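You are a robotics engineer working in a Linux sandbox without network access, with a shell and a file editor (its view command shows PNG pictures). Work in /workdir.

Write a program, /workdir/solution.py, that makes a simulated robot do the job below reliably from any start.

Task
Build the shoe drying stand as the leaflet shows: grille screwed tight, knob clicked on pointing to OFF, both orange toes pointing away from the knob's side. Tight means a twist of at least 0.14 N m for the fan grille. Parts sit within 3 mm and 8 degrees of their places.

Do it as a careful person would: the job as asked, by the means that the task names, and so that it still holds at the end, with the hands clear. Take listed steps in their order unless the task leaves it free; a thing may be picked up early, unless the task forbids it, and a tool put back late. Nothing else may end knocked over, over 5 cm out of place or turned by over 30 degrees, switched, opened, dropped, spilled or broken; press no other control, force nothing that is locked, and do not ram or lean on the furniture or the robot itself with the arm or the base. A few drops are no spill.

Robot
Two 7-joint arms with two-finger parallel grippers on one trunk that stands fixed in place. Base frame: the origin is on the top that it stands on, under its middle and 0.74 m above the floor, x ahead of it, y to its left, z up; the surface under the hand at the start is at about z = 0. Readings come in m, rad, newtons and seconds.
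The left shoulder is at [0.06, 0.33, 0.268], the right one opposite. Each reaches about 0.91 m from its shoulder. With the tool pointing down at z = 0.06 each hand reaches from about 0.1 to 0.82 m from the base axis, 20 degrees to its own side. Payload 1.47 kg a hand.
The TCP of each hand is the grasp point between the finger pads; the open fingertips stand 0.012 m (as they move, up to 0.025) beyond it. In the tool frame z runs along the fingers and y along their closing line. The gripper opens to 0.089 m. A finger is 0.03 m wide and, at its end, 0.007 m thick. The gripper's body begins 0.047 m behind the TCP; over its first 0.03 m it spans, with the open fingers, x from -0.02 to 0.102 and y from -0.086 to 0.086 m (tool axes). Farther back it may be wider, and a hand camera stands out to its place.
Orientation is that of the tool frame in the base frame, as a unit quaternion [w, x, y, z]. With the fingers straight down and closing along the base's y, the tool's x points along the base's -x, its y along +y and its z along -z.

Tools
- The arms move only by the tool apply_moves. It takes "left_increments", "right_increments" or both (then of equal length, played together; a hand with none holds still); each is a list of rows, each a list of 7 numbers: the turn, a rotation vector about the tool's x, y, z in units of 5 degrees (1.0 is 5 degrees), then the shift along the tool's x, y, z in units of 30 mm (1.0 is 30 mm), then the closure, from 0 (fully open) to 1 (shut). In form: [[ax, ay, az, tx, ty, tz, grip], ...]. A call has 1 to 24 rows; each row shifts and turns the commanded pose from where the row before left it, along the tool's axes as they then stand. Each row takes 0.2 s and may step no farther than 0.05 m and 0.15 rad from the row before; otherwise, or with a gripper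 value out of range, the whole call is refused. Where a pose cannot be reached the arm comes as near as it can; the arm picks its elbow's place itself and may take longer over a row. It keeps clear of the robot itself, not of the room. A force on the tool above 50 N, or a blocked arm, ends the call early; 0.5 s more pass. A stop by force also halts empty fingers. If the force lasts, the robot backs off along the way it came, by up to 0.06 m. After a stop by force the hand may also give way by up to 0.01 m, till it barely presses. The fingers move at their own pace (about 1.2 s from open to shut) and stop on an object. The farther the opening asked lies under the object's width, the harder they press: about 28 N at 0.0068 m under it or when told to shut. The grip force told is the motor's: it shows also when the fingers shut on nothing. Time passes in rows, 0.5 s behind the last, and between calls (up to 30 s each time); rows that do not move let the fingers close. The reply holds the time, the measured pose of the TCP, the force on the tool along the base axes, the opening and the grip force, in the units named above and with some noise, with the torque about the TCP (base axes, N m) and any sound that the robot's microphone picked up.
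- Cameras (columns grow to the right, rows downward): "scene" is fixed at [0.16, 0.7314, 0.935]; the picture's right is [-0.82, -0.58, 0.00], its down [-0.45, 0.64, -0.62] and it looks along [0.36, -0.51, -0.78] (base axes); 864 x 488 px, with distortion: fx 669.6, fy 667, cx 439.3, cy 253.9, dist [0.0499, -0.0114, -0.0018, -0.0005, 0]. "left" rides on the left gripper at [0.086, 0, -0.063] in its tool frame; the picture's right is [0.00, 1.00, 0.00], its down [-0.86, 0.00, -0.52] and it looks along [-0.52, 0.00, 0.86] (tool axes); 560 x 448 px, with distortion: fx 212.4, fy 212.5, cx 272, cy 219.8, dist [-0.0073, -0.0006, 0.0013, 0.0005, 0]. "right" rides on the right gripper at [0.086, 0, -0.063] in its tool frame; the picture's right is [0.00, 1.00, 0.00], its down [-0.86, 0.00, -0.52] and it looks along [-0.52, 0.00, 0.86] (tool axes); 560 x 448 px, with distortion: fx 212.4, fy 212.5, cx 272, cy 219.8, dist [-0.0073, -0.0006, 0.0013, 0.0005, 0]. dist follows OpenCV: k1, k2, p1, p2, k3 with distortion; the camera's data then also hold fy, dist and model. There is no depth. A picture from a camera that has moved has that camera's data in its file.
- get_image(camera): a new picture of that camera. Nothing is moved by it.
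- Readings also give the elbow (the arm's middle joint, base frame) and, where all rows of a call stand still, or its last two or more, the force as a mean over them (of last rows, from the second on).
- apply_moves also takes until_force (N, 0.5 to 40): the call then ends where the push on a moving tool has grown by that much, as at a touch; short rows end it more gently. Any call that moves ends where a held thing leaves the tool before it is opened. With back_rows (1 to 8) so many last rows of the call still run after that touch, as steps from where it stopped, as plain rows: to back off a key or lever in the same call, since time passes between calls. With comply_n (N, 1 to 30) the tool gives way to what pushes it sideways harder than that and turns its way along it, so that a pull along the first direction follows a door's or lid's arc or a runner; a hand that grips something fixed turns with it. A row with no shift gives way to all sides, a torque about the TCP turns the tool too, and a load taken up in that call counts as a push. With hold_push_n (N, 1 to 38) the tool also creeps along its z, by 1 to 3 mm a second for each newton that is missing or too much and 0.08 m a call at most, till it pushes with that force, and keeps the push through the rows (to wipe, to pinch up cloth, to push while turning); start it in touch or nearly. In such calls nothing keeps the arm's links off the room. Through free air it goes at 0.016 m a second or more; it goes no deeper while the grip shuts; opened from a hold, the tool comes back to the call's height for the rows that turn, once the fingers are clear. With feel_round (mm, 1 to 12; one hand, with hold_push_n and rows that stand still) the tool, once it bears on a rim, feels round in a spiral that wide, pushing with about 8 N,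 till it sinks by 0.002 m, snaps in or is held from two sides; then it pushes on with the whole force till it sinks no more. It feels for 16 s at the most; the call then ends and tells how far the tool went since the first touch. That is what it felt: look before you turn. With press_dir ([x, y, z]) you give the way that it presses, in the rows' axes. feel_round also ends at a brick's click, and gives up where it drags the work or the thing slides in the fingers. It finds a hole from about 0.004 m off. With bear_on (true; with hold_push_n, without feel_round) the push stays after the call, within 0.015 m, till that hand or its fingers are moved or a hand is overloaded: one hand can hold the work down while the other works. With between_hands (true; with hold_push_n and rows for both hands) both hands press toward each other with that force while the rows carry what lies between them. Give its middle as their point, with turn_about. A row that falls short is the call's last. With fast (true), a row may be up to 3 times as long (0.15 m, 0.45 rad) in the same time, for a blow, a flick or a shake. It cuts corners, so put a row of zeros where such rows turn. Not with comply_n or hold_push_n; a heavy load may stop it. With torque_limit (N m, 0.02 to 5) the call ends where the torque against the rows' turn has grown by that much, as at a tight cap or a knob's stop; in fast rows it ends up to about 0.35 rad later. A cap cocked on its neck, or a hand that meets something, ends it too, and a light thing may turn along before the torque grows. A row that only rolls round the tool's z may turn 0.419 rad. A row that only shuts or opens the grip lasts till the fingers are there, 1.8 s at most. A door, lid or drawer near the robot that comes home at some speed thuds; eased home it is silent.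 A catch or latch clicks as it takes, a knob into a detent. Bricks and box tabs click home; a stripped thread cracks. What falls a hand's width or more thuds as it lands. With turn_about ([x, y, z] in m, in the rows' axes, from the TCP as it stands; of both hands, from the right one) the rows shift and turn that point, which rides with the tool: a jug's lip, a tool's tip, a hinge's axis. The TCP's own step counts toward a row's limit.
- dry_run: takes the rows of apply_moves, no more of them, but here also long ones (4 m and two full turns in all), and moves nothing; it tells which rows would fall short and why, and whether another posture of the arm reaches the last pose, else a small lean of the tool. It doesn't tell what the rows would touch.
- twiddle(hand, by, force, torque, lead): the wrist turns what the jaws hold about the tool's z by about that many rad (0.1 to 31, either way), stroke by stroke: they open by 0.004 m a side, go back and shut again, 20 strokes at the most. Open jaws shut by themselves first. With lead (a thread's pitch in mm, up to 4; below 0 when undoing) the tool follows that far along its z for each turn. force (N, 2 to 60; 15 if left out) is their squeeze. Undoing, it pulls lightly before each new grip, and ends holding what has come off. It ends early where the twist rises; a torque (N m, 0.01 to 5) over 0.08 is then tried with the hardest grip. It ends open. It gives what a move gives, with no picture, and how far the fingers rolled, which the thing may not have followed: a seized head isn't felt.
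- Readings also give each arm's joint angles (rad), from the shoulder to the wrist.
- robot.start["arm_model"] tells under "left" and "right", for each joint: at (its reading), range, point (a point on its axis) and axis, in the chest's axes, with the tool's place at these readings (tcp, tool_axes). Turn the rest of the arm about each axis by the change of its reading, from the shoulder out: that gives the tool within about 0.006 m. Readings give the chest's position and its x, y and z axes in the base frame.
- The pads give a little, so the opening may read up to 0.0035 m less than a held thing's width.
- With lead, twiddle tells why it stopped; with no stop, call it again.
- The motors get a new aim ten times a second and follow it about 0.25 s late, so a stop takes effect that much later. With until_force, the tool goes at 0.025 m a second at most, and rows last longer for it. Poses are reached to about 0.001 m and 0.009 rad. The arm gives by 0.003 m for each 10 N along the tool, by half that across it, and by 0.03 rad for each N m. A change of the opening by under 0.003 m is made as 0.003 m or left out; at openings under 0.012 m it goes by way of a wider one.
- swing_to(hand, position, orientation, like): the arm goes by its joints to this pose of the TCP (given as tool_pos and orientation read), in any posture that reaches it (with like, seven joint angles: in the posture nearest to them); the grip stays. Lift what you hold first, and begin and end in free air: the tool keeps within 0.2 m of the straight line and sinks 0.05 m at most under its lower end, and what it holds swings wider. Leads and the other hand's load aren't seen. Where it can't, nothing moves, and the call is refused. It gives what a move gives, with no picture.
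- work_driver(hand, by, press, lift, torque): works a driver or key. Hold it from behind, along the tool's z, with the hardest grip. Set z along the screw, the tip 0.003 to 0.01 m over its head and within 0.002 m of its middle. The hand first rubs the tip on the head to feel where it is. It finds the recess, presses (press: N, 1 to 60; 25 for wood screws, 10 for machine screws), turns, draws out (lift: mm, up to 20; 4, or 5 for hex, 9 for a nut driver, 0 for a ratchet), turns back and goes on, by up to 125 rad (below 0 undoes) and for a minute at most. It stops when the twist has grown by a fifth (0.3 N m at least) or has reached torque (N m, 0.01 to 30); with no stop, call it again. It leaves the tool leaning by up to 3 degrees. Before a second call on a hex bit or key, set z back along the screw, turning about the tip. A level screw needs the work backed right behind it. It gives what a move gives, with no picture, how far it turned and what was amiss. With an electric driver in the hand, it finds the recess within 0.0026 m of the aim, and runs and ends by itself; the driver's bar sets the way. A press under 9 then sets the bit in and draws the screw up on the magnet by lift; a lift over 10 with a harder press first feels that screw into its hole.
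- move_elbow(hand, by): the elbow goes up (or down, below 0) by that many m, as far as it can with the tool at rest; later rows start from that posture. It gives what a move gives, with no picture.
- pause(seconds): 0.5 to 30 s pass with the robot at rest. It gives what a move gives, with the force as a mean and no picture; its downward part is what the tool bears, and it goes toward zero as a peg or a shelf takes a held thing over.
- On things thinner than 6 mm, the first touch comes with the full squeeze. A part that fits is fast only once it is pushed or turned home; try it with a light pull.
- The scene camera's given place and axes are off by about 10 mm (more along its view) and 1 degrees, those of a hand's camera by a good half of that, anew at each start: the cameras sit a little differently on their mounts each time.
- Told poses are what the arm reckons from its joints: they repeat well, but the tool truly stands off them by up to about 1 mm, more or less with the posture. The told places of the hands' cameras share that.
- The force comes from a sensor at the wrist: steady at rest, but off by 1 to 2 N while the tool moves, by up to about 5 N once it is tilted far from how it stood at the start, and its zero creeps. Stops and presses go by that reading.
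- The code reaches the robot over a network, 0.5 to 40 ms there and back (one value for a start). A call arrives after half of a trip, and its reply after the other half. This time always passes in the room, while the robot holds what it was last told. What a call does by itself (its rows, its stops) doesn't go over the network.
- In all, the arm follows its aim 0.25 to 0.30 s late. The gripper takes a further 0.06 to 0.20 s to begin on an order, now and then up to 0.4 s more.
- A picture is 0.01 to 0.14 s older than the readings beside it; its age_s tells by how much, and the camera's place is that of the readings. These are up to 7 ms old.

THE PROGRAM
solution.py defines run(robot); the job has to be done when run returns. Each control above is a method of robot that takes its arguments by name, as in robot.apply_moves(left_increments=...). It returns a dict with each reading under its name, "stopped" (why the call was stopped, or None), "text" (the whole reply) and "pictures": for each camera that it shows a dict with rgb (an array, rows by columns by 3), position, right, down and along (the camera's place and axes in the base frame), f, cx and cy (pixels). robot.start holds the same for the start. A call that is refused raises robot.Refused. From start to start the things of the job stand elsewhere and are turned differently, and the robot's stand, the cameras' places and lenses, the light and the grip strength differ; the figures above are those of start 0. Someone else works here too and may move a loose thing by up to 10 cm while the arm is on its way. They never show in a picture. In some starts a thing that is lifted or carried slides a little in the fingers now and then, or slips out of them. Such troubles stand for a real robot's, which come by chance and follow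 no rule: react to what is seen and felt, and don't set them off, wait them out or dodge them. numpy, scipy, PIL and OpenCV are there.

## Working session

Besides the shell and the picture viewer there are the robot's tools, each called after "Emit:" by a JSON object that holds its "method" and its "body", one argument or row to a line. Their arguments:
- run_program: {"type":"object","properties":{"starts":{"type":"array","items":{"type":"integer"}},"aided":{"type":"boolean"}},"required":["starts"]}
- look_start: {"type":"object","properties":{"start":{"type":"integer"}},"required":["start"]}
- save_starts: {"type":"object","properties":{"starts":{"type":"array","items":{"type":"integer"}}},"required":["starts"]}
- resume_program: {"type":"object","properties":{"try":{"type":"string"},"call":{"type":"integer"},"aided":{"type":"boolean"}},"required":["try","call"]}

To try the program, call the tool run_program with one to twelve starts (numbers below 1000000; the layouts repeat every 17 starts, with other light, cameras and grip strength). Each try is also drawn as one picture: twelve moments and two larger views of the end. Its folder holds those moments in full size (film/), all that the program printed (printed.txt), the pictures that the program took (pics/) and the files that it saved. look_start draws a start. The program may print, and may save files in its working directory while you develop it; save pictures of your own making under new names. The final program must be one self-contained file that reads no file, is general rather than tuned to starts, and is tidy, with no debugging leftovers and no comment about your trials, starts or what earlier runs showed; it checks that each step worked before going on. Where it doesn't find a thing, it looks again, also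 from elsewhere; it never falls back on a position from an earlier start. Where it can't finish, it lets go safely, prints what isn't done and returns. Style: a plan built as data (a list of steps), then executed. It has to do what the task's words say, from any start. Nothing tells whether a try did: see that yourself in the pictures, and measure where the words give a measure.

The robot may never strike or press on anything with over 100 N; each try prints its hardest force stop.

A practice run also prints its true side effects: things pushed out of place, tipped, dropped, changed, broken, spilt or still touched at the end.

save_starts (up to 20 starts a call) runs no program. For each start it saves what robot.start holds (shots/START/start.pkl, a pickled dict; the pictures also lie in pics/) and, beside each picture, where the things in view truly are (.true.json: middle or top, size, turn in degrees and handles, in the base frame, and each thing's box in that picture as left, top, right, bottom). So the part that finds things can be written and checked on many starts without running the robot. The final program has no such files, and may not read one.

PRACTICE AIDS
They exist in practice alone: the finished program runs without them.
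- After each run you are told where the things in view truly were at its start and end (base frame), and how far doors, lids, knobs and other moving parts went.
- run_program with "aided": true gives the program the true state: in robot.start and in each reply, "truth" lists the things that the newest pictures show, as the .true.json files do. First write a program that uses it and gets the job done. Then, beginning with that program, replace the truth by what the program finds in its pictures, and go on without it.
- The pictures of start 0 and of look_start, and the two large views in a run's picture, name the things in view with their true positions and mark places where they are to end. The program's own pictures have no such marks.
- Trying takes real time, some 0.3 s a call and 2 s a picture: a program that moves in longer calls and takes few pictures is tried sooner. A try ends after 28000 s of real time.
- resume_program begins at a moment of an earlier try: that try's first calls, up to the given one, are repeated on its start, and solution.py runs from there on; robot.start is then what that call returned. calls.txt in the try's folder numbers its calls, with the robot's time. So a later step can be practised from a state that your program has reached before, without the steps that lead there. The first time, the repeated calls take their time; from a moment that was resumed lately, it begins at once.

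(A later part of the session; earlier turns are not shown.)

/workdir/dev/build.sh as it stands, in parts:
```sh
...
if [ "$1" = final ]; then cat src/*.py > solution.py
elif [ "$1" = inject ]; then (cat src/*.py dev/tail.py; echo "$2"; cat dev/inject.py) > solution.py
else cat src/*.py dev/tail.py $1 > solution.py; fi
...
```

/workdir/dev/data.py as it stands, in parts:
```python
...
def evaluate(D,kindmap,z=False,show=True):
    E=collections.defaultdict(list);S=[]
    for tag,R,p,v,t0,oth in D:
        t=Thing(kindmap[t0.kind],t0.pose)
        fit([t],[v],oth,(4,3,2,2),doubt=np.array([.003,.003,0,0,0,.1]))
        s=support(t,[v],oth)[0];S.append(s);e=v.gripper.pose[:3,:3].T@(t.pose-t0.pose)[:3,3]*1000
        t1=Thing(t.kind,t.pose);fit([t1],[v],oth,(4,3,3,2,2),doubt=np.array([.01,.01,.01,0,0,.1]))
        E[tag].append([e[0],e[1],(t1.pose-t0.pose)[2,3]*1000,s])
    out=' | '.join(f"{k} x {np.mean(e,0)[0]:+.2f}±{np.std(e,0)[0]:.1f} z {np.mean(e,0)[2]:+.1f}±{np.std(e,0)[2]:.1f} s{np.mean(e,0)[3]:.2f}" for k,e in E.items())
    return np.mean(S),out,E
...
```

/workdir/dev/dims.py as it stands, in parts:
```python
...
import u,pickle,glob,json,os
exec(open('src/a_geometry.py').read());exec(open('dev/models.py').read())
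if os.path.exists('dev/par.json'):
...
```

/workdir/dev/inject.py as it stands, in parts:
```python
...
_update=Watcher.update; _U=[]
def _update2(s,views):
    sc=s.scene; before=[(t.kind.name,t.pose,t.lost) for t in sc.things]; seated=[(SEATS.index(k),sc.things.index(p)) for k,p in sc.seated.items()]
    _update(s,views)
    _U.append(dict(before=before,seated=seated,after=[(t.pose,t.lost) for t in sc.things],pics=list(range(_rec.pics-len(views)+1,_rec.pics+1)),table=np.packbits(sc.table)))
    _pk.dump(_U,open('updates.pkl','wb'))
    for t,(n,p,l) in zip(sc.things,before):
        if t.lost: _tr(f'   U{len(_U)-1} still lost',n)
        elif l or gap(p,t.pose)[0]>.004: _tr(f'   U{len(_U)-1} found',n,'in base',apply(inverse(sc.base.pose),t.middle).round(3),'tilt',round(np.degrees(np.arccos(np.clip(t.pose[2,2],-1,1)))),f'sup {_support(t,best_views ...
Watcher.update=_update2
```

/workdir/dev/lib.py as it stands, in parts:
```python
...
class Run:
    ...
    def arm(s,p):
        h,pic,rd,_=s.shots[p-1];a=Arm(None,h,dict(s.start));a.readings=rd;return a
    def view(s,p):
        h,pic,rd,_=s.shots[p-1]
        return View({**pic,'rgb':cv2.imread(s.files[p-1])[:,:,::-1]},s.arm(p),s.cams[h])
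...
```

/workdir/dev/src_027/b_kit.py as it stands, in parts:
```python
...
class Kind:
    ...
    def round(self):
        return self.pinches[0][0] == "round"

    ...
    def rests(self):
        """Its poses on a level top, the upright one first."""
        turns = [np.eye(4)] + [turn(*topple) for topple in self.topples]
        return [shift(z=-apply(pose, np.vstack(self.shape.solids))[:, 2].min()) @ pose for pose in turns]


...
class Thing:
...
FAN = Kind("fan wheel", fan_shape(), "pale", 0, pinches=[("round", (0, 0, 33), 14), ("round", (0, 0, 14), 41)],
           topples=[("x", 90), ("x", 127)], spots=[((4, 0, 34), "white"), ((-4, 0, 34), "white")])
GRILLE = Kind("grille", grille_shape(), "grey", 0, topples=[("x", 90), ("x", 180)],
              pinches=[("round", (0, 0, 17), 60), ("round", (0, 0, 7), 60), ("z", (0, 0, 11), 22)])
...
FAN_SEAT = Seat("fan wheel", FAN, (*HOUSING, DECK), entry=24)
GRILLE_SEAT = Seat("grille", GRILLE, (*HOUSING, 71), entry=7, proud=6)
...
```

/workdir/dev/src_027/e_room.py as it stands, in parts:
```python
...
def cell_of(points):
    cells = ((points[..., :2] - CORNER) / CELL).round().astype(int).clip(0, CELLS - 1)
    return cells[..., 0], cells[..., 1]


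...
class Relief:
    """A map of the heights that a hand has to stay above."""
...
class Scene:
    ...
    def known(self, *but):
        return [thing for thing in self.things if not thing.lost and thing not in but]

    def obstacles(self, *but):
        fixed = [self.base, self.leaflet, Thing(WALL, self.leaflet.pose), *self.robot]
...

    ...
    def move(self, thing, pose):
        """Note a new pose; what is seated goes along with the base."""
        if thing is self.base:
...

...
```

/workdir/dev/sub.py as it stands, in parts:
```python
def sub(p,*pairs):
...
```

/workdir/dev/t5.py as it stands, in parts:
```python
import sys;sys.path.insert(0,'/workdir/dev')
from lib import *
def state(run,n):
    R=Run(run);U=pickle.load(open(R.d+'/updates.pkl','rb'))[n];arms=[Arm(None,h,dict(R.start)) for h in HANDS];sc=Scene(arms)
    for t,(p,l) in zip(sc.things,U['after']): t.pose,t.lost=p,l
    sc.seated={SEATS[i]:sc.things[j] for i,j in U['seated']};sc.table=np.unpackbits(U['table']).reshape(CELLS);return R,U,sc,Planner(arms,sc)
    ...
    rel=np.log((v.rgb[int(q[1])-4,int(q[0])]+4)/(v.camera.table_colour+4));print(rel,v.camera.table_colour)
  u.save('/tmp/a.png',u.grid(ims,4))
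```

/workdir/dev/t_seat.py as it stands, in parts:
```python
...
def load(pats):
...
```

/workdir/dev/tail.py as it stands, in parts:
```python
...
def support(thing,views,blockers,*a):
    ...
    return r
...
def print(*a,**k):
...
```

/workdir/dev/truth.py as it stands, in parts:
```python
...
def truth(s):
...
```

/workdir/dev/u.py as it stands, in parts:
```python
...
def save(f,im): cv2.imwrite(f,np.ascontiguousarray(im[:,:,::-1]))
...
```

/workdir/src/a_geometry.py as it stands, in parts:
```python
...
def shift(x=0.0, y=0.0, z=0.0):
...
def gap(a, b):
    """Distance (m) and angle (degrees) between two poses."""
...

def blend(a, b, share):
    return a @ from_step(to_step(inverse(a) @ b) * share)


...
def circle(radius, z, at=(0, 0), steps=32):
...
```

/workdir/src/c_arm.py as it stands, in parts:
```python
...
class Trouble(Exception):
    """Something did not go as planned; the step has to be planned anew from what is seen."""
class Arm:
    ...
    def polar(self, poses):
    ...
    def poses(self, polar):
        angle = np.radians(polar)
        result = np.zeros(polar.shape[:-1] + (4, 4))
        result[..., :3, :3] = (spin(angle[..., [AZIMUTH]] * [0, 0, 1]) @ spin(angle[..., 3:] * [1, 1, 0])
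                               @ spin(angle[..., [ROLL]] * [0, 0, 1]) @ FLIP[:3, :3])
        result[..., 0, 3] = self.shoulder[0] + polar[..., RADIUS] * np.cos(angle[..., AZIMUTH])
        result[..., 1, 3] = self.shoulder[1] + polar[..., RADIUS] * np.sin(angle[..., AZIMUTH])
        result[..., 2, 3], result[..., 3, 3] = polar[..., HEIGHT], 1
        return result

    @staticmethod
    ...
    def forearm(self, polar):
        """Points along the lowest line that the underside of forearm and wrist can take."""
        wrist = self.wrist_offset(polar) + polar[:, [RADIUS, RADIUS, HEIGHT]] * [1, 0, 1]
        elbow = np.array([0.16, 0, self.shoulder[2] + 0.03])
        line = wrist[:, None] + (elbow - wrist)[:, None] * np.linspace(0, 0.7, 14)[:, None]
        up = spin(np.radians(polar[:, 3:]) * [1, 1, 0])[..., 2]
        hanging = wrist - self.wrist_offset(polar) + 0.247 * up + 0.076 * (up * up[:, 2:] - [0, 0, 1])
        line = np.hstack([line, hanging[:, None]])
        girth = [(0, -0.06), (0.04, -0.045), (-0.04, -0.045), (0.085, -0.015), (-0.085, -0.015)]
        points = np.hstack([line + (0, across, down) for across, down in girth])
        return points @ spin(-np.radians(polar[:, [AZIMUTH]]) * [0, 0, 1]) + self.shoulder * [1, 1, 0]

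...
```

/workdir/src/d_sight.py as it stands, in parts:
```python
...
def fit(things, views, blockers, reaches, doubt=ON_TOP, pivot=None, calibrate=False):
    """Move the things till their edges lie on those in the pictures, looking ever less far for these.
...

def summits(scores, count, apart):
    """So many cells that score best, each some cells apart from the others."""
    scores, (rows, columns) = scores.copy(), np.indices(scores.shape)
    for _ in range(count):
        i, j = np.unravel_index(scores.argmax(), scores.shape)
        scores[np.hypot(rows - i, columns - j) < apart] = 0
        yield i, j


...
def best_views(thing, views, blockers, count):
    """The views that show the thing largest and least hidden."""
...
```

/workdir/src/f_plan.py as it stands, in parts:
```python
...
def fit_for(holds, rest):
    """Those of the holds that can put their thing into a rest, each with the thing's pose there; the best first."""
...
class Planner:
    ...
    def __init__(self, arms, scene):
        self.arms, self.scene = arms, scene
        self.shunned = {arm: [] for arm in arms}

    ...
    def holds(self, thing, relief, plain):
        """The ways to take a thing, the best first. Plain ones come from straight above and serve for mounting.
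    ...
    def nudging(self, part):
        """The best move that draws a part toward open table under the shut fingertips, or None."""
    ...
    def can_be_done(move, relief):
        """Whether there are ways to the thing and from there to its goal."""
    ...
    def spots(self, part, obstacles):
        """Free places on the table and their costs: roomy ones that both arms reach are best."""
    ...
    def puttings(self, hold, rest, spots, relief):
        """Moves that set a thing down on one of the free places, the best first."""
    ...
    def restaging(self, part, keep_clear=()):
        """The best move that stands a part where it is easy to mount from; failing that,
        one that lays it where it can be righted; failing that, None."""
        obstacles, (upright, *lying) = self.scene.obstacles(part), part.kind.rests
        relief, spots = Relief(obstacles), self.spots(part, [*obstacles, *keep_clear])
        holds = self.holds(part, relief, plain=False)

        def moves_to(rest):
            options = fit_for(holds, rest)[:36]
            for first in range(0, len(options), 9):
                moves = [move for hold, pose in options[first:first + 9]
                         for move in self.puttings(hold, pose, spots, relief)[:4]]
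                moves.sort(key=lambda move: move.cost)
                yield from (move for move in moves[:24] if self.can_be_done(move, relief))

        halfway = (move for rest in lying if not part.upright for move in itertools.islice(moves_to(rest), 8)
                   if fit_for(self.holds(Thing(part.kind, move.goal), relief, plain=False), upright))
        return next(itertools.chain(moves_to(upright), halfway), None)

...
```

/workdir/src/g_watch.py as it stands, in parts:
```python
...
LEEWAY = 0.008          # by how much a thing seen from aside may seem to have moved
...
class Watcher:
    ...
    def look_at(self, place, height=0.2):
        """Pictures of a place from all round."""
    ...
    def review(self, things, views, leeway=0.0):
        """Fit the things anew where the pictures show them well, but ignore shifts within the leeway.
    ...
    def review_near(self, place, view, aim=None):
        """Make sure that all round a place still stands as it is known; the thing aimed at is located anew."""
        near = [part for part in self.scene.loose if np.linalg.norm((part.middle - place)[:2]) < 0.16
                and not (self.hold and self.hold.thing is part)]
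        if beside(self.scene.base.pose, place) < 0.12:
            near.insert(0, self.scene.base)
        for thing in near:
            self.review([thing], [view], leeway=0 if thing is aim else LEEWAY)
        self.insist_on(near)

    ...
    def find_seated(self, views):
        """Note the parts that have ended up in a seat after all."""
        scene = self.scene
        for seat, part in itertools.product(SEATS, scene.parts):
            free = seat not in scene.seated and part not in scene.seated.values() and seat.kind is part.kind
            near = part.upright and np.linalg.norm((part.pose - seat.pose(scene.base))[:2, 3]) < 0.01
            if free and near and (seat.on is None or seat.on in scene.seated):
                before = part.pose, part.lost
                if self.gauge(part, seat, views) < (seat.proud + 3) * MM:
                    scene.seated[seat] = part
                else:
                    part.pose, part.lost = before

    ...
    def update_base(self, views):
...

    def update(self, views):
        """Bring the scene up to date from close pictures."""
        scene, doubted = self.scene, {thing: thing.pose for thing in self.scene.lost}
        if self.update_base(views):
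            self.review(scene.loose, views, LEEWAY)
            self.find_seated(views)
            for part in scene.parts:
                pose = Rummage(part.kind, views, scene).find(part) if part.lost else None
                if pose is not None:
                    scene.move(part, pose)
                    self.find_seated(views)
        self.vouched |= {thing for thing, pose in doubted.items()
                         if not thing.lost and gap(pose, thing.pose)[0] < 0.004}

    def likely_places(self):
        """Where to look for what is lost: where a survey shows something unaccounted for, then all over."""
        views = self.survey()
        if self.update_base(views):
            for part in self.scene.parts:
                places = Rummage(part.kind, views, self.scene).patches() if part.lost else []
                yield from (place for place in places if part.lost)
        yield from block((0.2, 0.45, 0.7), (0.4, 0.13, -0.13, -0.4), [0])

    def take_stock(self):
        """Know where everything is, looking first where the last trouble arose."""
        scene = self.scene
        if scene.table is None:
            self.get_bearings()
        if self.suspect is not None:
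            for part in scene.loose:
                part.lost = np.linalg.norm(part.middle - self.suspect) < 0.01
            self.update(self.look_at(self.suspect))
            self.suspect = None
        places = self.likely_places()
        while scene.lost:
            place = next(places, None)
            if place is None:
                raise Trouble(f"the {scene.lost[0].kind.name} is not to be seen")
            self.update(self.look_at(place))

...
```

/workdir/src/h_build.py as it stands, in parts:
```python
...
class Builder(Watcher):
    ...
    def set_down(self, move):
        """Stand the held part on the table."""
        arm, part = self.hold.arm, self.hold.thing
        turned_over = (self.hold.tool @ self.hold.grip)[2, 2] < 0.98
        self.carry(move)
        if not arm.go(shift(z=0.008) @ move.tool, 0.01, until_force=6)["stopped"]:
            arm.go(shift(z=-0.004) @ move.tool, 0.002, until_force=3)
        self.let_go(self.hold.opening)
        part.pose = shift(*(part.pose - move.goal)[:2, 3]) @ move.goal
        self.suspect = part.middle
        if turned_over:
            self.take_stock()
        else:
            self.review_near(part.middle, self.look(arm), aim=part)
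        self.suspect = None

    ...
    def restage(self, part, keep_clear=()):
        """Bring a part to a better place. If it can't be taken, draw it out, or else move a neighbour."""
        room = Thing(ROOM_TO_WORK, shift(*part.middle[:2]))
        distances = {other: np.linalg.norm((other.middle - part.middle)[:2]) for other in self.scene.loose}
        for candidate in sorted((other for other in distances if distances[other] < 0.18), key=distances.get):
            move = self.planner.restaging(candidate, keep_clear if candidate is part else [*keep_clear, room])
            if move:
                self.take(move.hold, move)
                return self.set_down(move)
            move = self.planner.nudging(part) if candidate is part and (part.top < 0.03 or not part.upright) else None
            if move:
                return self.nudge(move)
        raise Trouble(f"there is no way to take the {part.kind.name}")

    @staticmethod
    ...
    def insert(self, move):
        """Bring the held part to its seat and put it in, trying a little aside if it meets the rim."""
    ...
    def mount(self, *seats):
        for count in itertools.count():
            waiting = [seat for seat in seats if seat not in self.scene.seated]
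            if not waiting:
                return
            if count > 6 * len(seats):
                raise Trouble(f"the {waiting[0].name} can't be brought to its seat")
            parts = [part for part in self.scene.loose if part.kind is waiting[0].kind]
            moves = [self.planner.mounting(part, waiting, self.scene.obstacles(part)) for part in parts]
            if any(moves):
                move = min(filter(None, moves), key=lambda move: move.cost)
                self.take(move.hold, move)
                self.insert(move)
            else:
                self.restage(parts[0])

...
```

View /workdir/runs/030_start119/film.png

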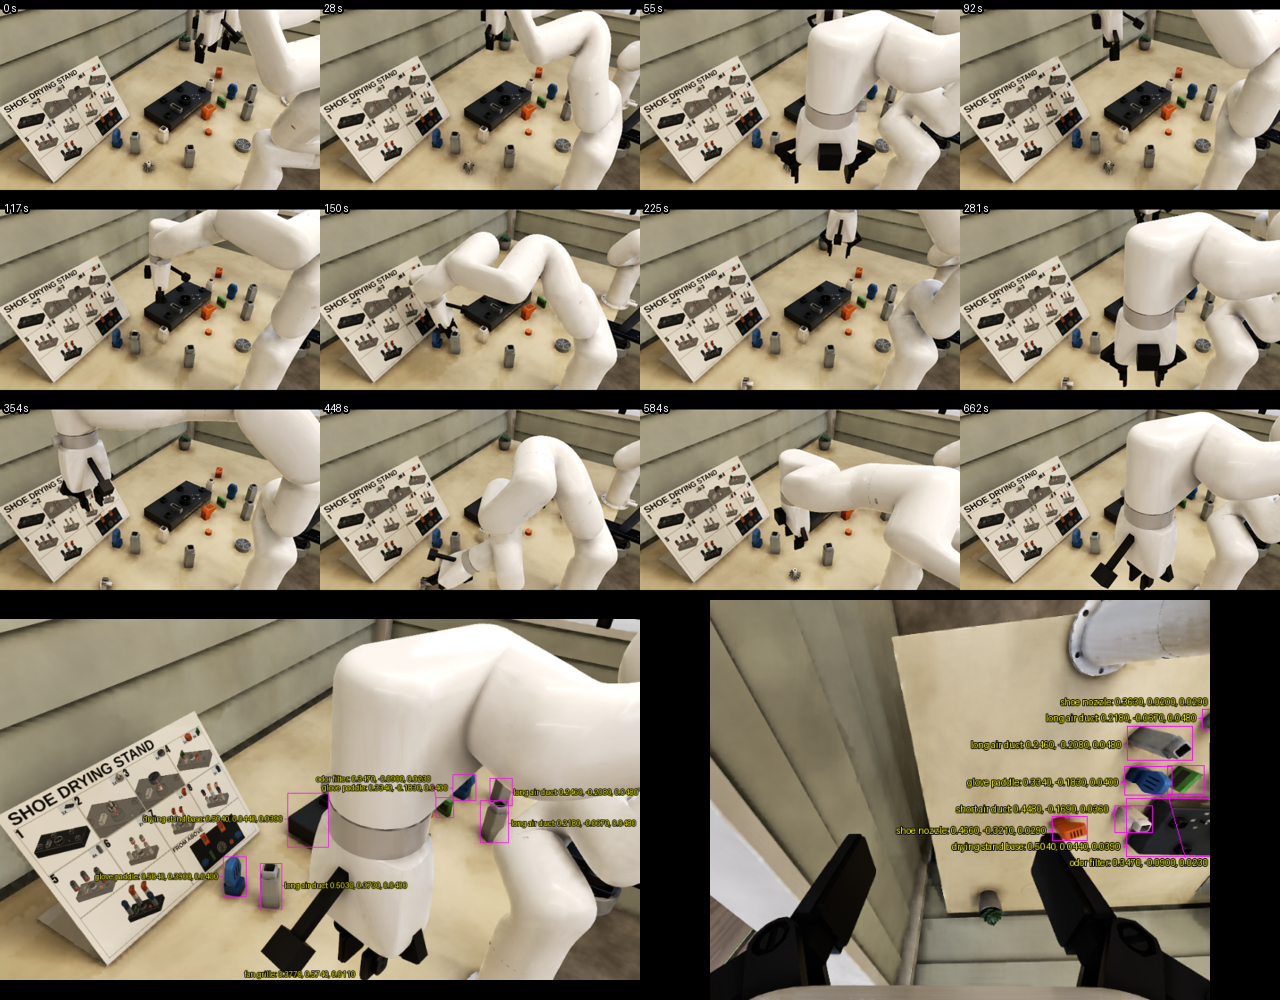

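```bash
cd /workdir && cat > dev/t11.py <<'EOF'
import sys;sys.path.insert(0,'/workdir/dev')
from t5 import *
for run in ['030_start119','030_start121','030_start126','030_start120']:
  R=Run(run);UU=pickle.load(open(R.d+'/updates.pkl','rb'))
  for n in range(len(UU)):
    R,U,sc,P=state(run,n)
    if GRILLE_SEAT in sc.seated: continue
    T=[t for p in U['pics'] for t in R.truth(p,GRILLE)]
    if not T or T[0].get('tilt',0) not in (0,180): continue
    t=T[0];V=[R.view(p) for p in U['pics']];g=[p for p in sc.parts if p.kind is GRILLE][0];K=sc.known(g);out=[]
    c=np.mean([R.arm(p).pose[:2,3] for p in U['pics']],0)
    for rest in (GRILLE.rests[0],GRILLE.rests[2]):
        th=Thing(GRILLE,shift(*t['centre'][:2],t['centre'][2]-.011)@rest);vs=best_views(th,V,K,4);fit([th],vs,K,(6,4,3,2.5));s,cn=support(th,vs,K);out+=[f'{s:.2f}/{cn} m={(s-.3)*cn**.5:.1f}']
    print(run,n,'tilt',t.get('tilt'),'off %.2f'%np.linalg.norm(c-t['centre'][:2]),len(vs),*out,sep='  ')
R,U,sc,P=state('030_start119',7);g=[p for p in sc.parts if p.kind is GRILLE][0];f=[p for p in sc.parts if p.kind is FAN][0];f.pose=FAN_SEAT.pose(sc.base);sc.seated[FAN_SEAT]=f
relief=Relief(sc.obstacles(g));H=P.holds(g,relief,False);print(len(H),[len(fit_for(H,r)) for r in GRILLE.rests]);spots=P.spots(g,sc.obstacles(g));print(len(spots[0]))
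for h,pose in fit_for(H,GRILLE.rests[1])[:36:4]:
    M=P.puttings(h,pose,spots,relief);print(h.arm.polar(h.tool),h.width,round(h.cost,1),len(M),[(m.hold.arm.polar(m.tool),P.can_be_done(m,relief),len(fit_for(P.holds(Thing(GRILLE,m.goal),relief,False),GRILLE.rests[0]))) for m in M[:1]])
print(P.restaging(g),P.nudging(g))
im=np.dstack([sc.table*90,(relief.heights[...,0]>.003)*200,sc.table*0]).astype(np.uint8)
for p in spots[0]: i,j=cell_of(p);cv2.circle(im,(int(j),int(i)),2,(255,255,255),-1)
u.save('/tmp/a.png',im[::-1,::-1].copy())
EOF
python dev/t11.py
```

```text
030_start119  0  tilt  0  off 0.34  2  0.55/278 m=4.2  0.71/116 m=4.4
030_start119  1  tilt  0  off 0.54  1  0.25/98 m=-0.5  0.61/36 m=1.8
030_start119  2  tilt  0  off 0.31  2  0.47/375 m=3.3  0.68/154 m=4.7
030_start119  3  tilt  0  off 0.54  0  0.00/0 m=-0.0  0.00/0 m=-0.0
030_start119  6  tilt  180  off 0.00  4  0.36/1535 m=2.4  0.72/614 m=10.4
030_start119  7  tilt  180  off 0.15  4  0.34/950 m=1.4  0.69/403 m=7.7
030_start121  0  tilt  0  off 0.05  4  0.75/1446 m=17.2  0.69/581 m=9.3
030_start121  1  tilt  0  off 0.02  4  0.75/1468 m=17.4  0.69/588 m=9.4
030_start126  0  tilt  0  off 0.15  4  0.69/1070 m=12.7  0.69/431 m=8.1
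030_start126  1  tilt  0  off 0.03  4  0.75/1454 m=17.1  0.72/575 m=10.0
030_start120  0  tilt  0  off 0.29  2  0.72/261 m=6.8  0.75/124 m=5.0
030_start120  1  tilt  0  off 0.15  4  0.73/1045 m=14.1  0.74/425 m=9.1
030_start120  2  tilt  0  off 0.25  3  0.67/637 m=9.4  0.75/255 m=7.1
030_start120  3  tilt  0  off 0.25  3  0.67/619 m=9.3  0.76/249 m=7.2
030_start120  4  tilt  0  off 0.29  3  0.69/334 m=7.2  0.76/156 m=5.7
030_start120  5  tilt  0  off 0.32  1  0.70/201 m=5.7  0.74/79 m=3.9
030_start120  6  tilt  0  off 0.40  2  0.46/277 m=2.6  0.75/112 m=4.7
030_start120  7  tilt  0  off 0.38  1  0.61/161 m=3.9  0.76/69 m=3.8
030_start120  8  tilt  0  off 0.23  3  0.70/642 m=10.1  0.71/261 m=6.6
030_start120  9  tilt  0  off 0.29  2  0.72/278 m=7.0  0.78/126 m=5.4
030_start120  10  tilt  0  off 0.31  2  0.50/288 m=3.4  0.73/116 m=4.6
744 [0, 120, 744]
523
[ 0.41 37.82  0.03 -3.75 29.77  7.18] 0.06 1.1 59 [(array([  0.49,  29.08,   0.04,   0.6 , -60.  ,   1.27]), True, 5)]
[  0.4   38.19   0.03 -17.97  24.02  36.81] 0.06 1.3 59 [(array([  0.49,  29.08,   0.04,   0.6 , -60.  ,   1.27]), True, 5)]
[  0.4   38.34   0.03 -23.53  18.61  51.66] 0.06 1.4 59 [(array([  0.49,  29.08,   0.04,   0.6 , -60.  ,   1.27]), True, 5)]
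[  0.4   38.44   0.03 -27.52  11.93  66.56] 0.06 1.5 59 [(array([  0.49,  29.08,   0.04,   0.6 , -60.  ,   1.27]), True, 5)]
[  0.4   38.49   0.03 -29.67   4.43  81.51] 0.06 1.6 59 [(array([  0.49,  29.08,   0.04,   0.6 , -60.  ,   1.27]), True, 5)]
[  0.4   38.5    0.03 -29.81  -3.4   96.5 ] 0.06 1.6 59 [(array([  0.49,  29.08,   0.04,   0.6 , -60.  ,   1.27]), True, 5)]
[  0.4   38.44   0.02 -27.52  11.93  66.56] 0.06 1.7 59 [(array([  0.49,  29.08,   0.04,   0.6 , -60.  ,   1.26]), True, 5)]
[ 0.41 37.82  0.03 -3.75 29.77  7.18] 0.06 1.8 58 [(array([  0.48,  29.07,   0.04,   0.61, -60.  ,   1.28]), True, 5)]
[  0.4   38.02   0.03 -11.23  27.82  21.98] 0.06 1.8 58 [(array([  0.48,  29.07,   0.04,   0.61, -60.  ,   1.28]), True, 5)]
Move(hold=Hold(arm=<lib.Arm object at 0x7f7de373f140>, thing=Thing(kind=Kind(name='grille', shape=<lib.Shape object at 0x7f7de36fe550>, colour='grey', period=0, pinches=[('round', (0, 0, 17), 60), ('round', (0, 0, 7), 60), ('z', (0, 0, 11), 22)], topples=[('x', 90), ('x', 180)], spots=()), pose=array([[-1.  , -0.09, -0.  ,  0.38],
       [-0.09,  1.  ,  0.  ,  0.57],
       [ 0.  ,  0.  , -1.  ,  0.02],
       [ 0.  ,  0.  ,  0.  ,  1.  ]]), lost=np.False_), width=0.06, opening=np.float64(0.074), tool=array([[ 0.61,  0.71, -0.35,  0.38],
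       [ 0.61, -0.71, -0.35,  0.58],
       [-0.5 ,  0.  , -0.87,  0.03],
       [ 0.  ,  0.  ,  0.  ,  1.  ]]), grip=array([[-0.67,  0.55,  0.5 , -0.  ],
       [-0.64, -0.77, -0.  ,  0.  ],
       [ 0.39, -0.32,  0.87,  0.01],
       [ 0.  ,  0.  ,  0.  ,  1.  ]]), cost=np.float64(1.1457203655718817)), goal=array([[-0.31, -0.39,  0.87,  0.49],
       [ 0.55,  0.67,  0.5 ,  0.57],
       [-0.78,  0.63,  0.  ,  0.03],
       [ 0.  ,  0.  ,  0.  ,  1.  ]]), cost=np.float64(4.187594139844873), seat=None, angle=0) None
```

View /tmp/a.png

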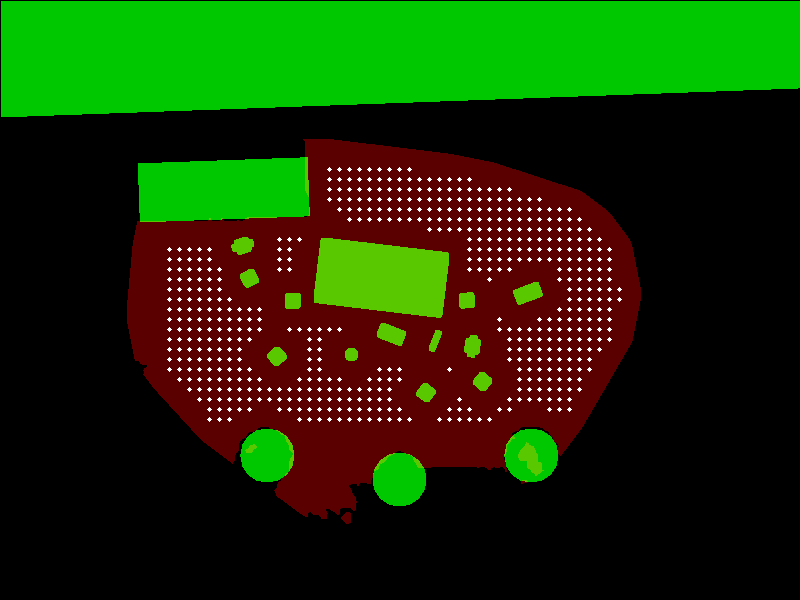

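```bash
cd /workdir && cat > /tmp/e.py <<'EOF'
import sys,re; sys.path.insert(0,'/workdir/dev')
from sub import sub
sub('src/a_geometry.py',('''def blend(a, b, share):''','''def apart(a, b):
    """The distance between two places, seen from above."""
    return np.linalg.norm((a - b)[:2])


def blend(a, b, share):'''))
sub('src/d_sight.py',('def summits(scores, count, apart):','def summits(scores, count, spacing):'),('columns - j) < apart]','columns - j) < spacing]'))
sub('src/g_watch.py',
('''if np.linalg.norm((part.middle - place)[:2]) < 0.16
                and not (self.hold and self.hold.thing is part)]''','''
                if apart(part.middle, place) < 0.16 and not (self.hold and self.hold.thing is part)]'''),
('for part in self.scene.loose \n','for part in self.scene.loose\n'),
('np.linalg.norm((part.pose - seat.pose(scene.base))[:2, 3]) < 0.01','apart(part.pose[:3, 3], seat.pose(scene.base)[:3, 3]) < 0.01'),
('''    def update(self, views):
        """Bring the scene up to date from close pictures."""
        scene, doubted = self.scene, {thing: thing.pose for thing in self.scene.lost}
        if self.update_base(views):
            self.review(scene.loose, views, LEEWAY)
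''','''    def update(self, place):
        """Bring the scene round a place up to date from close pictures; tell which parts have turned up."""
        scene, doubted, found = self.scene, {thing: thing.pose for thing in self.scene.lost}, []
        views = self.look_at(place)
        if self.update_base(views):
            self.review([part for part in scene.loose if apart(part.middle, place) < 0.25], views, LEEWAY)
'''),
('''                    scene.move(part, pose)
                    self.find_seated(views)
''','''                    scene.move(part, pose)
                    found.append(part)
                    self.find_seated(views)
'''),
('''gap(pose, thing.pose)[0] < 0.004}
''','''gap(pose, thing.pose)[0] < 0.004}
        return found

    def examine(self, place):
        """Look round a place; what turns up far to the side of it is looked at again from close by."""
        for part in self.update(place):
            if part in self.scene.loose and apart(part.middle, place) > 0.15:
                part.lost = True
                self.update(part.middle)
'''),
('self.update(self.look_at(self.suspect))','self.examine(self.suspect)'),
('self.update(self.look_at(place))','self.examine(place)'))
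sub('src/h_build.py',('np.linalg.norm((other.middle - part.middle)[:2])','apart(other.middle, part.middle)'),
('''        raise Trouble(f"there is no way to take the {part.kind.name}")
''','''        self.suspect = part.middle
        self.planner.shunned.clear()
        raise Trouble(f"there is no way to take the {part.kind.name}")
'''))
sub('src/f_plan.py',('{arm: [] for arm in arms}','collections.defaultdict(list)'),
('''        halfway = (move for rest in lying if not part.upright for move in itertools.islice(moves_to(rest), 8)
''','''        halfway = (move for rest in lying if not part.upright for move in itertools.islice(moves_to(rest), 0, 48, 3)
'''))
sub('src/c_arm.py',('''        line = np.hstack([line, hanging[:, None]])
''','''        line = np.hstack([line, hanging[:, None], wrist[:, None] + [(0.045, 0, 0.02), (-0.045, 0, 0.02)]])
'''))
sub('dev/inject.py',('def _update2(s,views):','def _update2(s,place):'),('    _update(s,views)\n','    res=_update(s,place)\n'),('len(views)+1','3'),('Watcher.update=_update2','    return res\nWatcher.update=_update2'))
EOF
python /tmp/e.py; python dev/calls.py runs/030_start119 164 168 | cut -c1-200; for r in 119 120 122 123; do grep -B3 -A3 "not shut" runs/030_start$r/trace.txt | grep -vE "SWING|->" | cut -c1-140; done; grep -E "DROP|TROUBLE|found|lost|TAKE|NUDGE|SURVEY" runs/030_start123/trace.txt | cut -c1-130 | sed -n 5,60p
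```

```text
164 apply_ l t=337 1 rot [0. 0. 0.] mm [0. 0. 0.] {} -> [451.9 536.9  95.9] z [38.2 21.6] yaw -150.7 F [-0.3, 0.9, 1.1] w 0.0279 elb  
165 get_image
166 apply_ l t=340 5 rot [ 0.42  0.08 -0.48] mm [-37.89   0.62  31.67] {'until_force': 6} -> [452.  535.4  47.2] z [37.9 21.9] yaw -150.1 F [-0.2, 0.9, 0.7] w 0.0279 elb  
167 apply_ l t=341 1 rot [0. 0. 0.] mm [0. 0. 0.] {} -> [451.3 536.   46.9] z [37.9 21.9] yaw -150.1 F [-0.4, 0.8, 1.0] w 0.0 elb  
168 apply_ l t=342 1 rot [0. 0. 0.] mm [0. 0. 0.] {} -> [451.3 536.   46.8] z [37.9 21.8] yaw -150.2 F [-0.3, 0.8, 1.0] w 0.0279 elb  
TAKE #154 t=299.3 fan wheel left [  0.44  27.83   0.05   1.45 -49.98   1.67] cost 1.9
!!! TROUBLE #168 p45 the fingers did not shut rightly on the fan wheel
LOOK AT [0.48 0.55 0.02]
--
   U4 found long duct in base [-0.236 -0.227  0.048] tilt 0 sup 0.75 err=[-2.2 -0.6  0.4] yaw=-0.1 tilt=0
   U4 found grille in base [-0.423 -0.079  0.03 ] tilt 90 sup 0.73 err=[-0.2  0.5  0.1] yaw=0 tilt=90
TAKE #209 t=430.7 fan wheel left [  0.45  27.9    0.05   0.91 -49.99   1.05] cost 7.4
!!! TROUBLE #218 p56 the fingers did not shut rightly on the fan wheel
LOOK AT [0.48 0.55 0.02]
TAKE #153 t=278.4 fan wheel right [  0.41  60.43   0.05   0.42 -50.     0.48] cost 2.1
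!!! TROUBLE #167 p36 the fingers did not shut rightly on the fan wheel
LOOK AT [0.27 0.05 0.02]
      refit nozzle p88 n1 0.02/274 err=[ 66.6 -37.2  12.1] yaw=0.2 tilt=59
      refit nozzle p88 n1 0.08/283 err=[ 62.8 -24.7  12.1] yaw=0.1 tilt=59
!!! TROUBLE #477 p88 the fingers did not shut rightly on the nozzle
LOOK AT [0.27 0.05 0.03]
!!! TROUBLE #86 p21 the base is not where it was
   U0 found base in base [-0.     0.     0.039] tilt 0 sup 0.64 err=[-0.7  0.4 -0. ] yaw=0.5 tilt=0
   U0 found paddle in base [ 0.102 -0.543  0.04 ] tilt 0 sup 0.55 err=[-10.5   3.1   0. ] yaw=3.0 tilt=0
TAKE #95 t=159.3 base right [  0.65  12.06   0.08  -0.     0.   -87.06] cost 0.3
TAKE #106 t=177.4 base left [  0.74 -43.82   0.08  -0.41 -20.    -1.18] cost 0.2
TAKE #122 t=206.8 nozzle left [ 0.47  4.26  0.05 -0.    0.   -7.5 ] cost 0.0
!!! TROUBLE #134 p31 the left arm stopped in row 5 (left hand): the held thing left the tool
   U1 found nozzle in base [-0.353 -0.507  0.029] tilt 180 sup 0.74 err=[-1.5 -0.2  0.1] yaw=0.4 tilt=180
TAKE #144 t=240.4 nozzle left [  0.28   8.34   0.04 -26.75  13.57  63.1 ] cost 2.4
   U2 found nozzle in base [-0.447 -0.312  0.017] tilt 90 sup 0.74 err=[-1.1  0.5  0.2] yaw=177.2 tilt=90
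TAKE #172 t=315.9 paddle left [  0.65 -12.31   0.07  -0.    -0.    62.82] cost 0.1
TAKE #191 t=370.9 fan wheel right [ 0.4  43.2   0.05 -0.   -0.   16.8 ] cost 0.0
### DROP fan wheel at [-0.017 -0.171  0.165]
!!! TROUBLE #209 p47 injected
   U3 found fan wheel in base [-0.054 -0.189  0.016] tilt 127 sup 0.59 err=[-0.8  0.1 -0. ] yaw=0 tilt=127
TAKE #219 t=417.6 nozzle left [ 0.51  2.3   0.03  2.15 29.92 -4.11] cost 1.4
   U4 found nozzle in base [-0.444 -0.314  0.029] tilt 0 sup 0.78 err=[-1.5 -0.2  0.1] yaw=0.3 tilt=0
NUDGE #252 fan wheel left [  0.56 -43.16   0.08  -0.     0.   -30.  ] [-0.08  0.  ]
   U5 found fan wheel in base [-0.048 -0.2    0.016] tilt 127 sup 0.59 err=[ 0.1  0.5 -0. ] yaw=0 tilt=127
NUDGE #277 fan wheel right [ 0.48 35.41  0.08 -0.    0.   -0.  ] [-0.074  0.031]
   U6 found fan wheel in base [-0.048 -0.207  0.016] tilt 127 sup 0.61 err=[-0.   0.1 -0. ] yaw=0 tilt=127
TAKE #296 t=593.9 fan wheel left [  0.54 -44.51   0.03  -0.     0.   -85.17] cost 1.6
   U7 still lost fan wheel
SURVEY
   U8 still lost fan wheel
   U9 still lost fan wheel
   U10 found fan wheel in base [-0.031 -0.279  0.022] tilt 90 sup 0.54 err=[-2.  -0.6  0.9] yaw=0 tilt=90
TAKE #415 t=854.8 fan wheel left [  0.48 -48.43   0.04   3.26  -9.45  19.03] cost 1.0
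   U11 still lost fan wheel
SURVEY
   U12 still lost fan wheel
   U13 still lost fan wheel
   U14 found fan wheel in base [-0.031 -0.28   0.022] tilt 90 sup 0.54 err=[-1.9 -0.1  0.9] yaw=0 tilt=90
TAKE #530 t=1112.4 fan wheel right [  0.44  44.45   0.03 -28.9   -8.06 105.58] cost 4.9
   U15 found fan wheel in base [-0.054 -0.293  0.017] tilt 0 sup 0.67 err=[-1.1  0.8  0.1] yaw=0 tilt=0
TAKE #566 t=1189.9 fan wheel right [  0.46  46.41   0.05  -0.     0.   -76.41] cost 0.0
TAKE #594 t=1236.4 grille right [ 0.32 35.81  0.03 -0.    0.   -5.81] cost 0.0
TAKE #617 t=1261.6 grille right [  0.54  16.59   0.11  -0.     0.   -61.59] cost 0.6
TAKE #630 t=1321.7 knob right [ 0.63 50.18  0.03 -0.   -0.   54.82] cost 0.5
TAKE #669 t=1376.5 filter right [  0.36   5.74   0.05  -0.     0.   -40.72] cost 0.5
TAKE #692 t=1402.8 long duct right [ 0.4  23.9   0.08 -0.   -0.   17.12] cost 0.0
### DROP front long duct at [ 0.121 -0.051  0.201]
!!! TROUBLE #705 p160 injected
   U16 found long duct in base [ 0.219 -0.18   0.021] tilt 98 sup 0.48 err=[1.  2.1 4.1] yaw=6.8 tilt=90
TAKE #714 t=1434.0 long duct right [ 0.48 57.48  0.08 -0.   -0.   32.35] cost 0.0
TAKE #736 t=1491.1 long duct right [ 0.58 40.59  0.08 -0.   -0.   23.84] cost 0.2
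TAKE #758 t=1519.4 long duct left [  0.46 -13.49   0.08  -0.    -0.     8.26] cost 0.0
TAKE #785 t=1558.8 long duct left [  0.65 -65.87   0.03   1.83 -39.96   2.62] cost 2.2
   U17 found long duct in base [-0.096 -0.377  0.048] tilt 0 sup 0.69 err=[-0.7  0.3  0.4] yaw=-0.1 tilt=0
TAKE #811 t=1597.5 long duct right [  0.48  57.12   0.08  -0.     0.   -27.26] cost 0.0
TAKE #840 t=1652.4 short duct right [ 0.57 48.19  0.06 -0.   -0.   44.57] cost 0.0
TAKE #861 t=1682.6 short duct right [  0.41  -4.5    0.06  -0.     0.   -50.25] cost 1.2
TAKE #884 t=1714.2 nozzle right [ 0.56 33.7   0.05 -0.    0.   -4.43] cost 0.0
TAKE #905 t=1741.6 nozzle left [ 0.49  1.01  0.05 -0.   -0.   88.3 ] cost 0.1
TAKE #929 t=1775.9 nozzle right [  0.61  48.61   0.05  -0.     0.   -78.25] cost 0.1
TAKE #955 t=1819.3 paddle right [ 0.37 63.75  0.07 -0.    0.   -3.22] cost 0.0
```

```bash
cd /workdir && ls && wc -l src/*.py && cat dev/build.sh && cat dev/inject.py
```

```text
dev
pics
runs
shots
solution.py
src
start0
   214 src/a_geometry.py
   199 src/b_kit.py
   191 src/c_arm.py
   357 src/d_sight.py
   104 src/e_room.py
   114 src/e_rummage.py
   324 src/f_plan.py
   267 src/g_watch.py
   456 src/h_build.py
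  2226 total
#!/bin/bash
# build.sh | build.sh final | build.sh inject "DROPS=3;CHANCE=.4;NEAR=(-.05,.05);KINDS=None;SEED=0"
cd /workdir
if [ "$1" = final ]; then cat src/*.py > solution.py
elif [ "$1" = inject ]; then (cat src/*.py dev/tail.py; echo "$2"; cat dev/inject.py) > solution.py
else cat src/*.py dev/tail.py $1 > solution.py; fi
python -m py_compile solution.py && rm -rf __pycache__ && wc -l solution.py


# practice only: open the fingers somewhere on the way
import os as _os
_rng=None; _left=[DROPS]
_follow=Arm.follow; _carry=Builder.carry; _plan={}
def _carry2(s,move):
    global _rng
    if _rng is None: _rng=np.random.default_rng(int(abs(s.scene.base.pose[0,3])*1e6)+SEED)
    _plan.clear()
    if move.seat and _left[0]>0 and _rng.random()<CHANCE and (KINDS is None or move.seat.kind.name in KINDS):
        _plan.update(b=s,arm=move.hold.arm,near=_rng.uniform(*NEAR),skip=_rng.integers(0,3),move=move)
    try: return _carry(s,move)
    finally: _plan.clear()
def _follow2(s,waypoints,**o):
    if _plan and _plan['arm'] is s and len(waypoints)>2 and np.ptp(s.poses(waypoints)[:,:2,3],axis=0).max()>.03:
        P=s.poses(waypoints); k=np.flatnonzero(beside(_plan['b'].scene.base.pose,P[:,:3,3])<=max(_plan['near'],0))
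        if len(k):
            k=min(k[0]+(_plan['skip'] if _plan['near']<=0 else 0),len(P)-1,20); rows=s.rows(list(P[:k+1])); w=_plan['move'].hold.width
            c=float(1-(w+.008)/FULL_OPENING)
            for r in rows[-2:]: r[6]=c
            s.play(rows+[[0.]*6+[c]]); s.stand(1); _left[0]-=1
            _tr('### DROP',_plan['move'].seat.name,'at',apply(inverse(_plan['b'].scene.base.pose),s.pose[:3,3]).round(3)); print('drop',_plan['move'].seat.name,end=': '); _plan.clear()
            raise Trouble('injected')
    return _follow(s,waypoints,**o)
Builder.carry=_carry2; Arm.follow=_follow2
_update=Watcher.update; _U=[]
def _update2(s,place):
    sc=s.scene; before=[(t.kind.name,t.pose,t.lost) for t in sc.things]; seated=[(SEATS.index(k),sc.things.index(p)) for k,p in sc.seated.items()]
    res=_update(s,place)
    _U.append(dict(before=before,seated=seated,after=[(t.pose,t.lost) for t in sc.things],pics=list(range(_rec.pics-3,_rec.pics+1)),table=np.packbits(sc.table)))
    _pk.dump(_U,open('updates.pkl','wb'))
    for t,(n,p,l) in zip(sc.things,before):
        if t.lost: _tr(f'   U{len(_U)-1} still lost',n)
        elif l or gap(p,t.pose)[0]>.004: _tr(f'   U{len(_U)-1} found',n,'in base',apply(inverse(sc.base.pose),t.middle).round(3),'tilt',round(np.degrees(np.arccos(np.clip(t.pose[2,2],-1,1)))),f'sup {_support(t,best_views(t,views,sc.known(t),4),sc.known(t))[0]:.2f}',_err(t))
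    return res
Watcher.update=_update2
```

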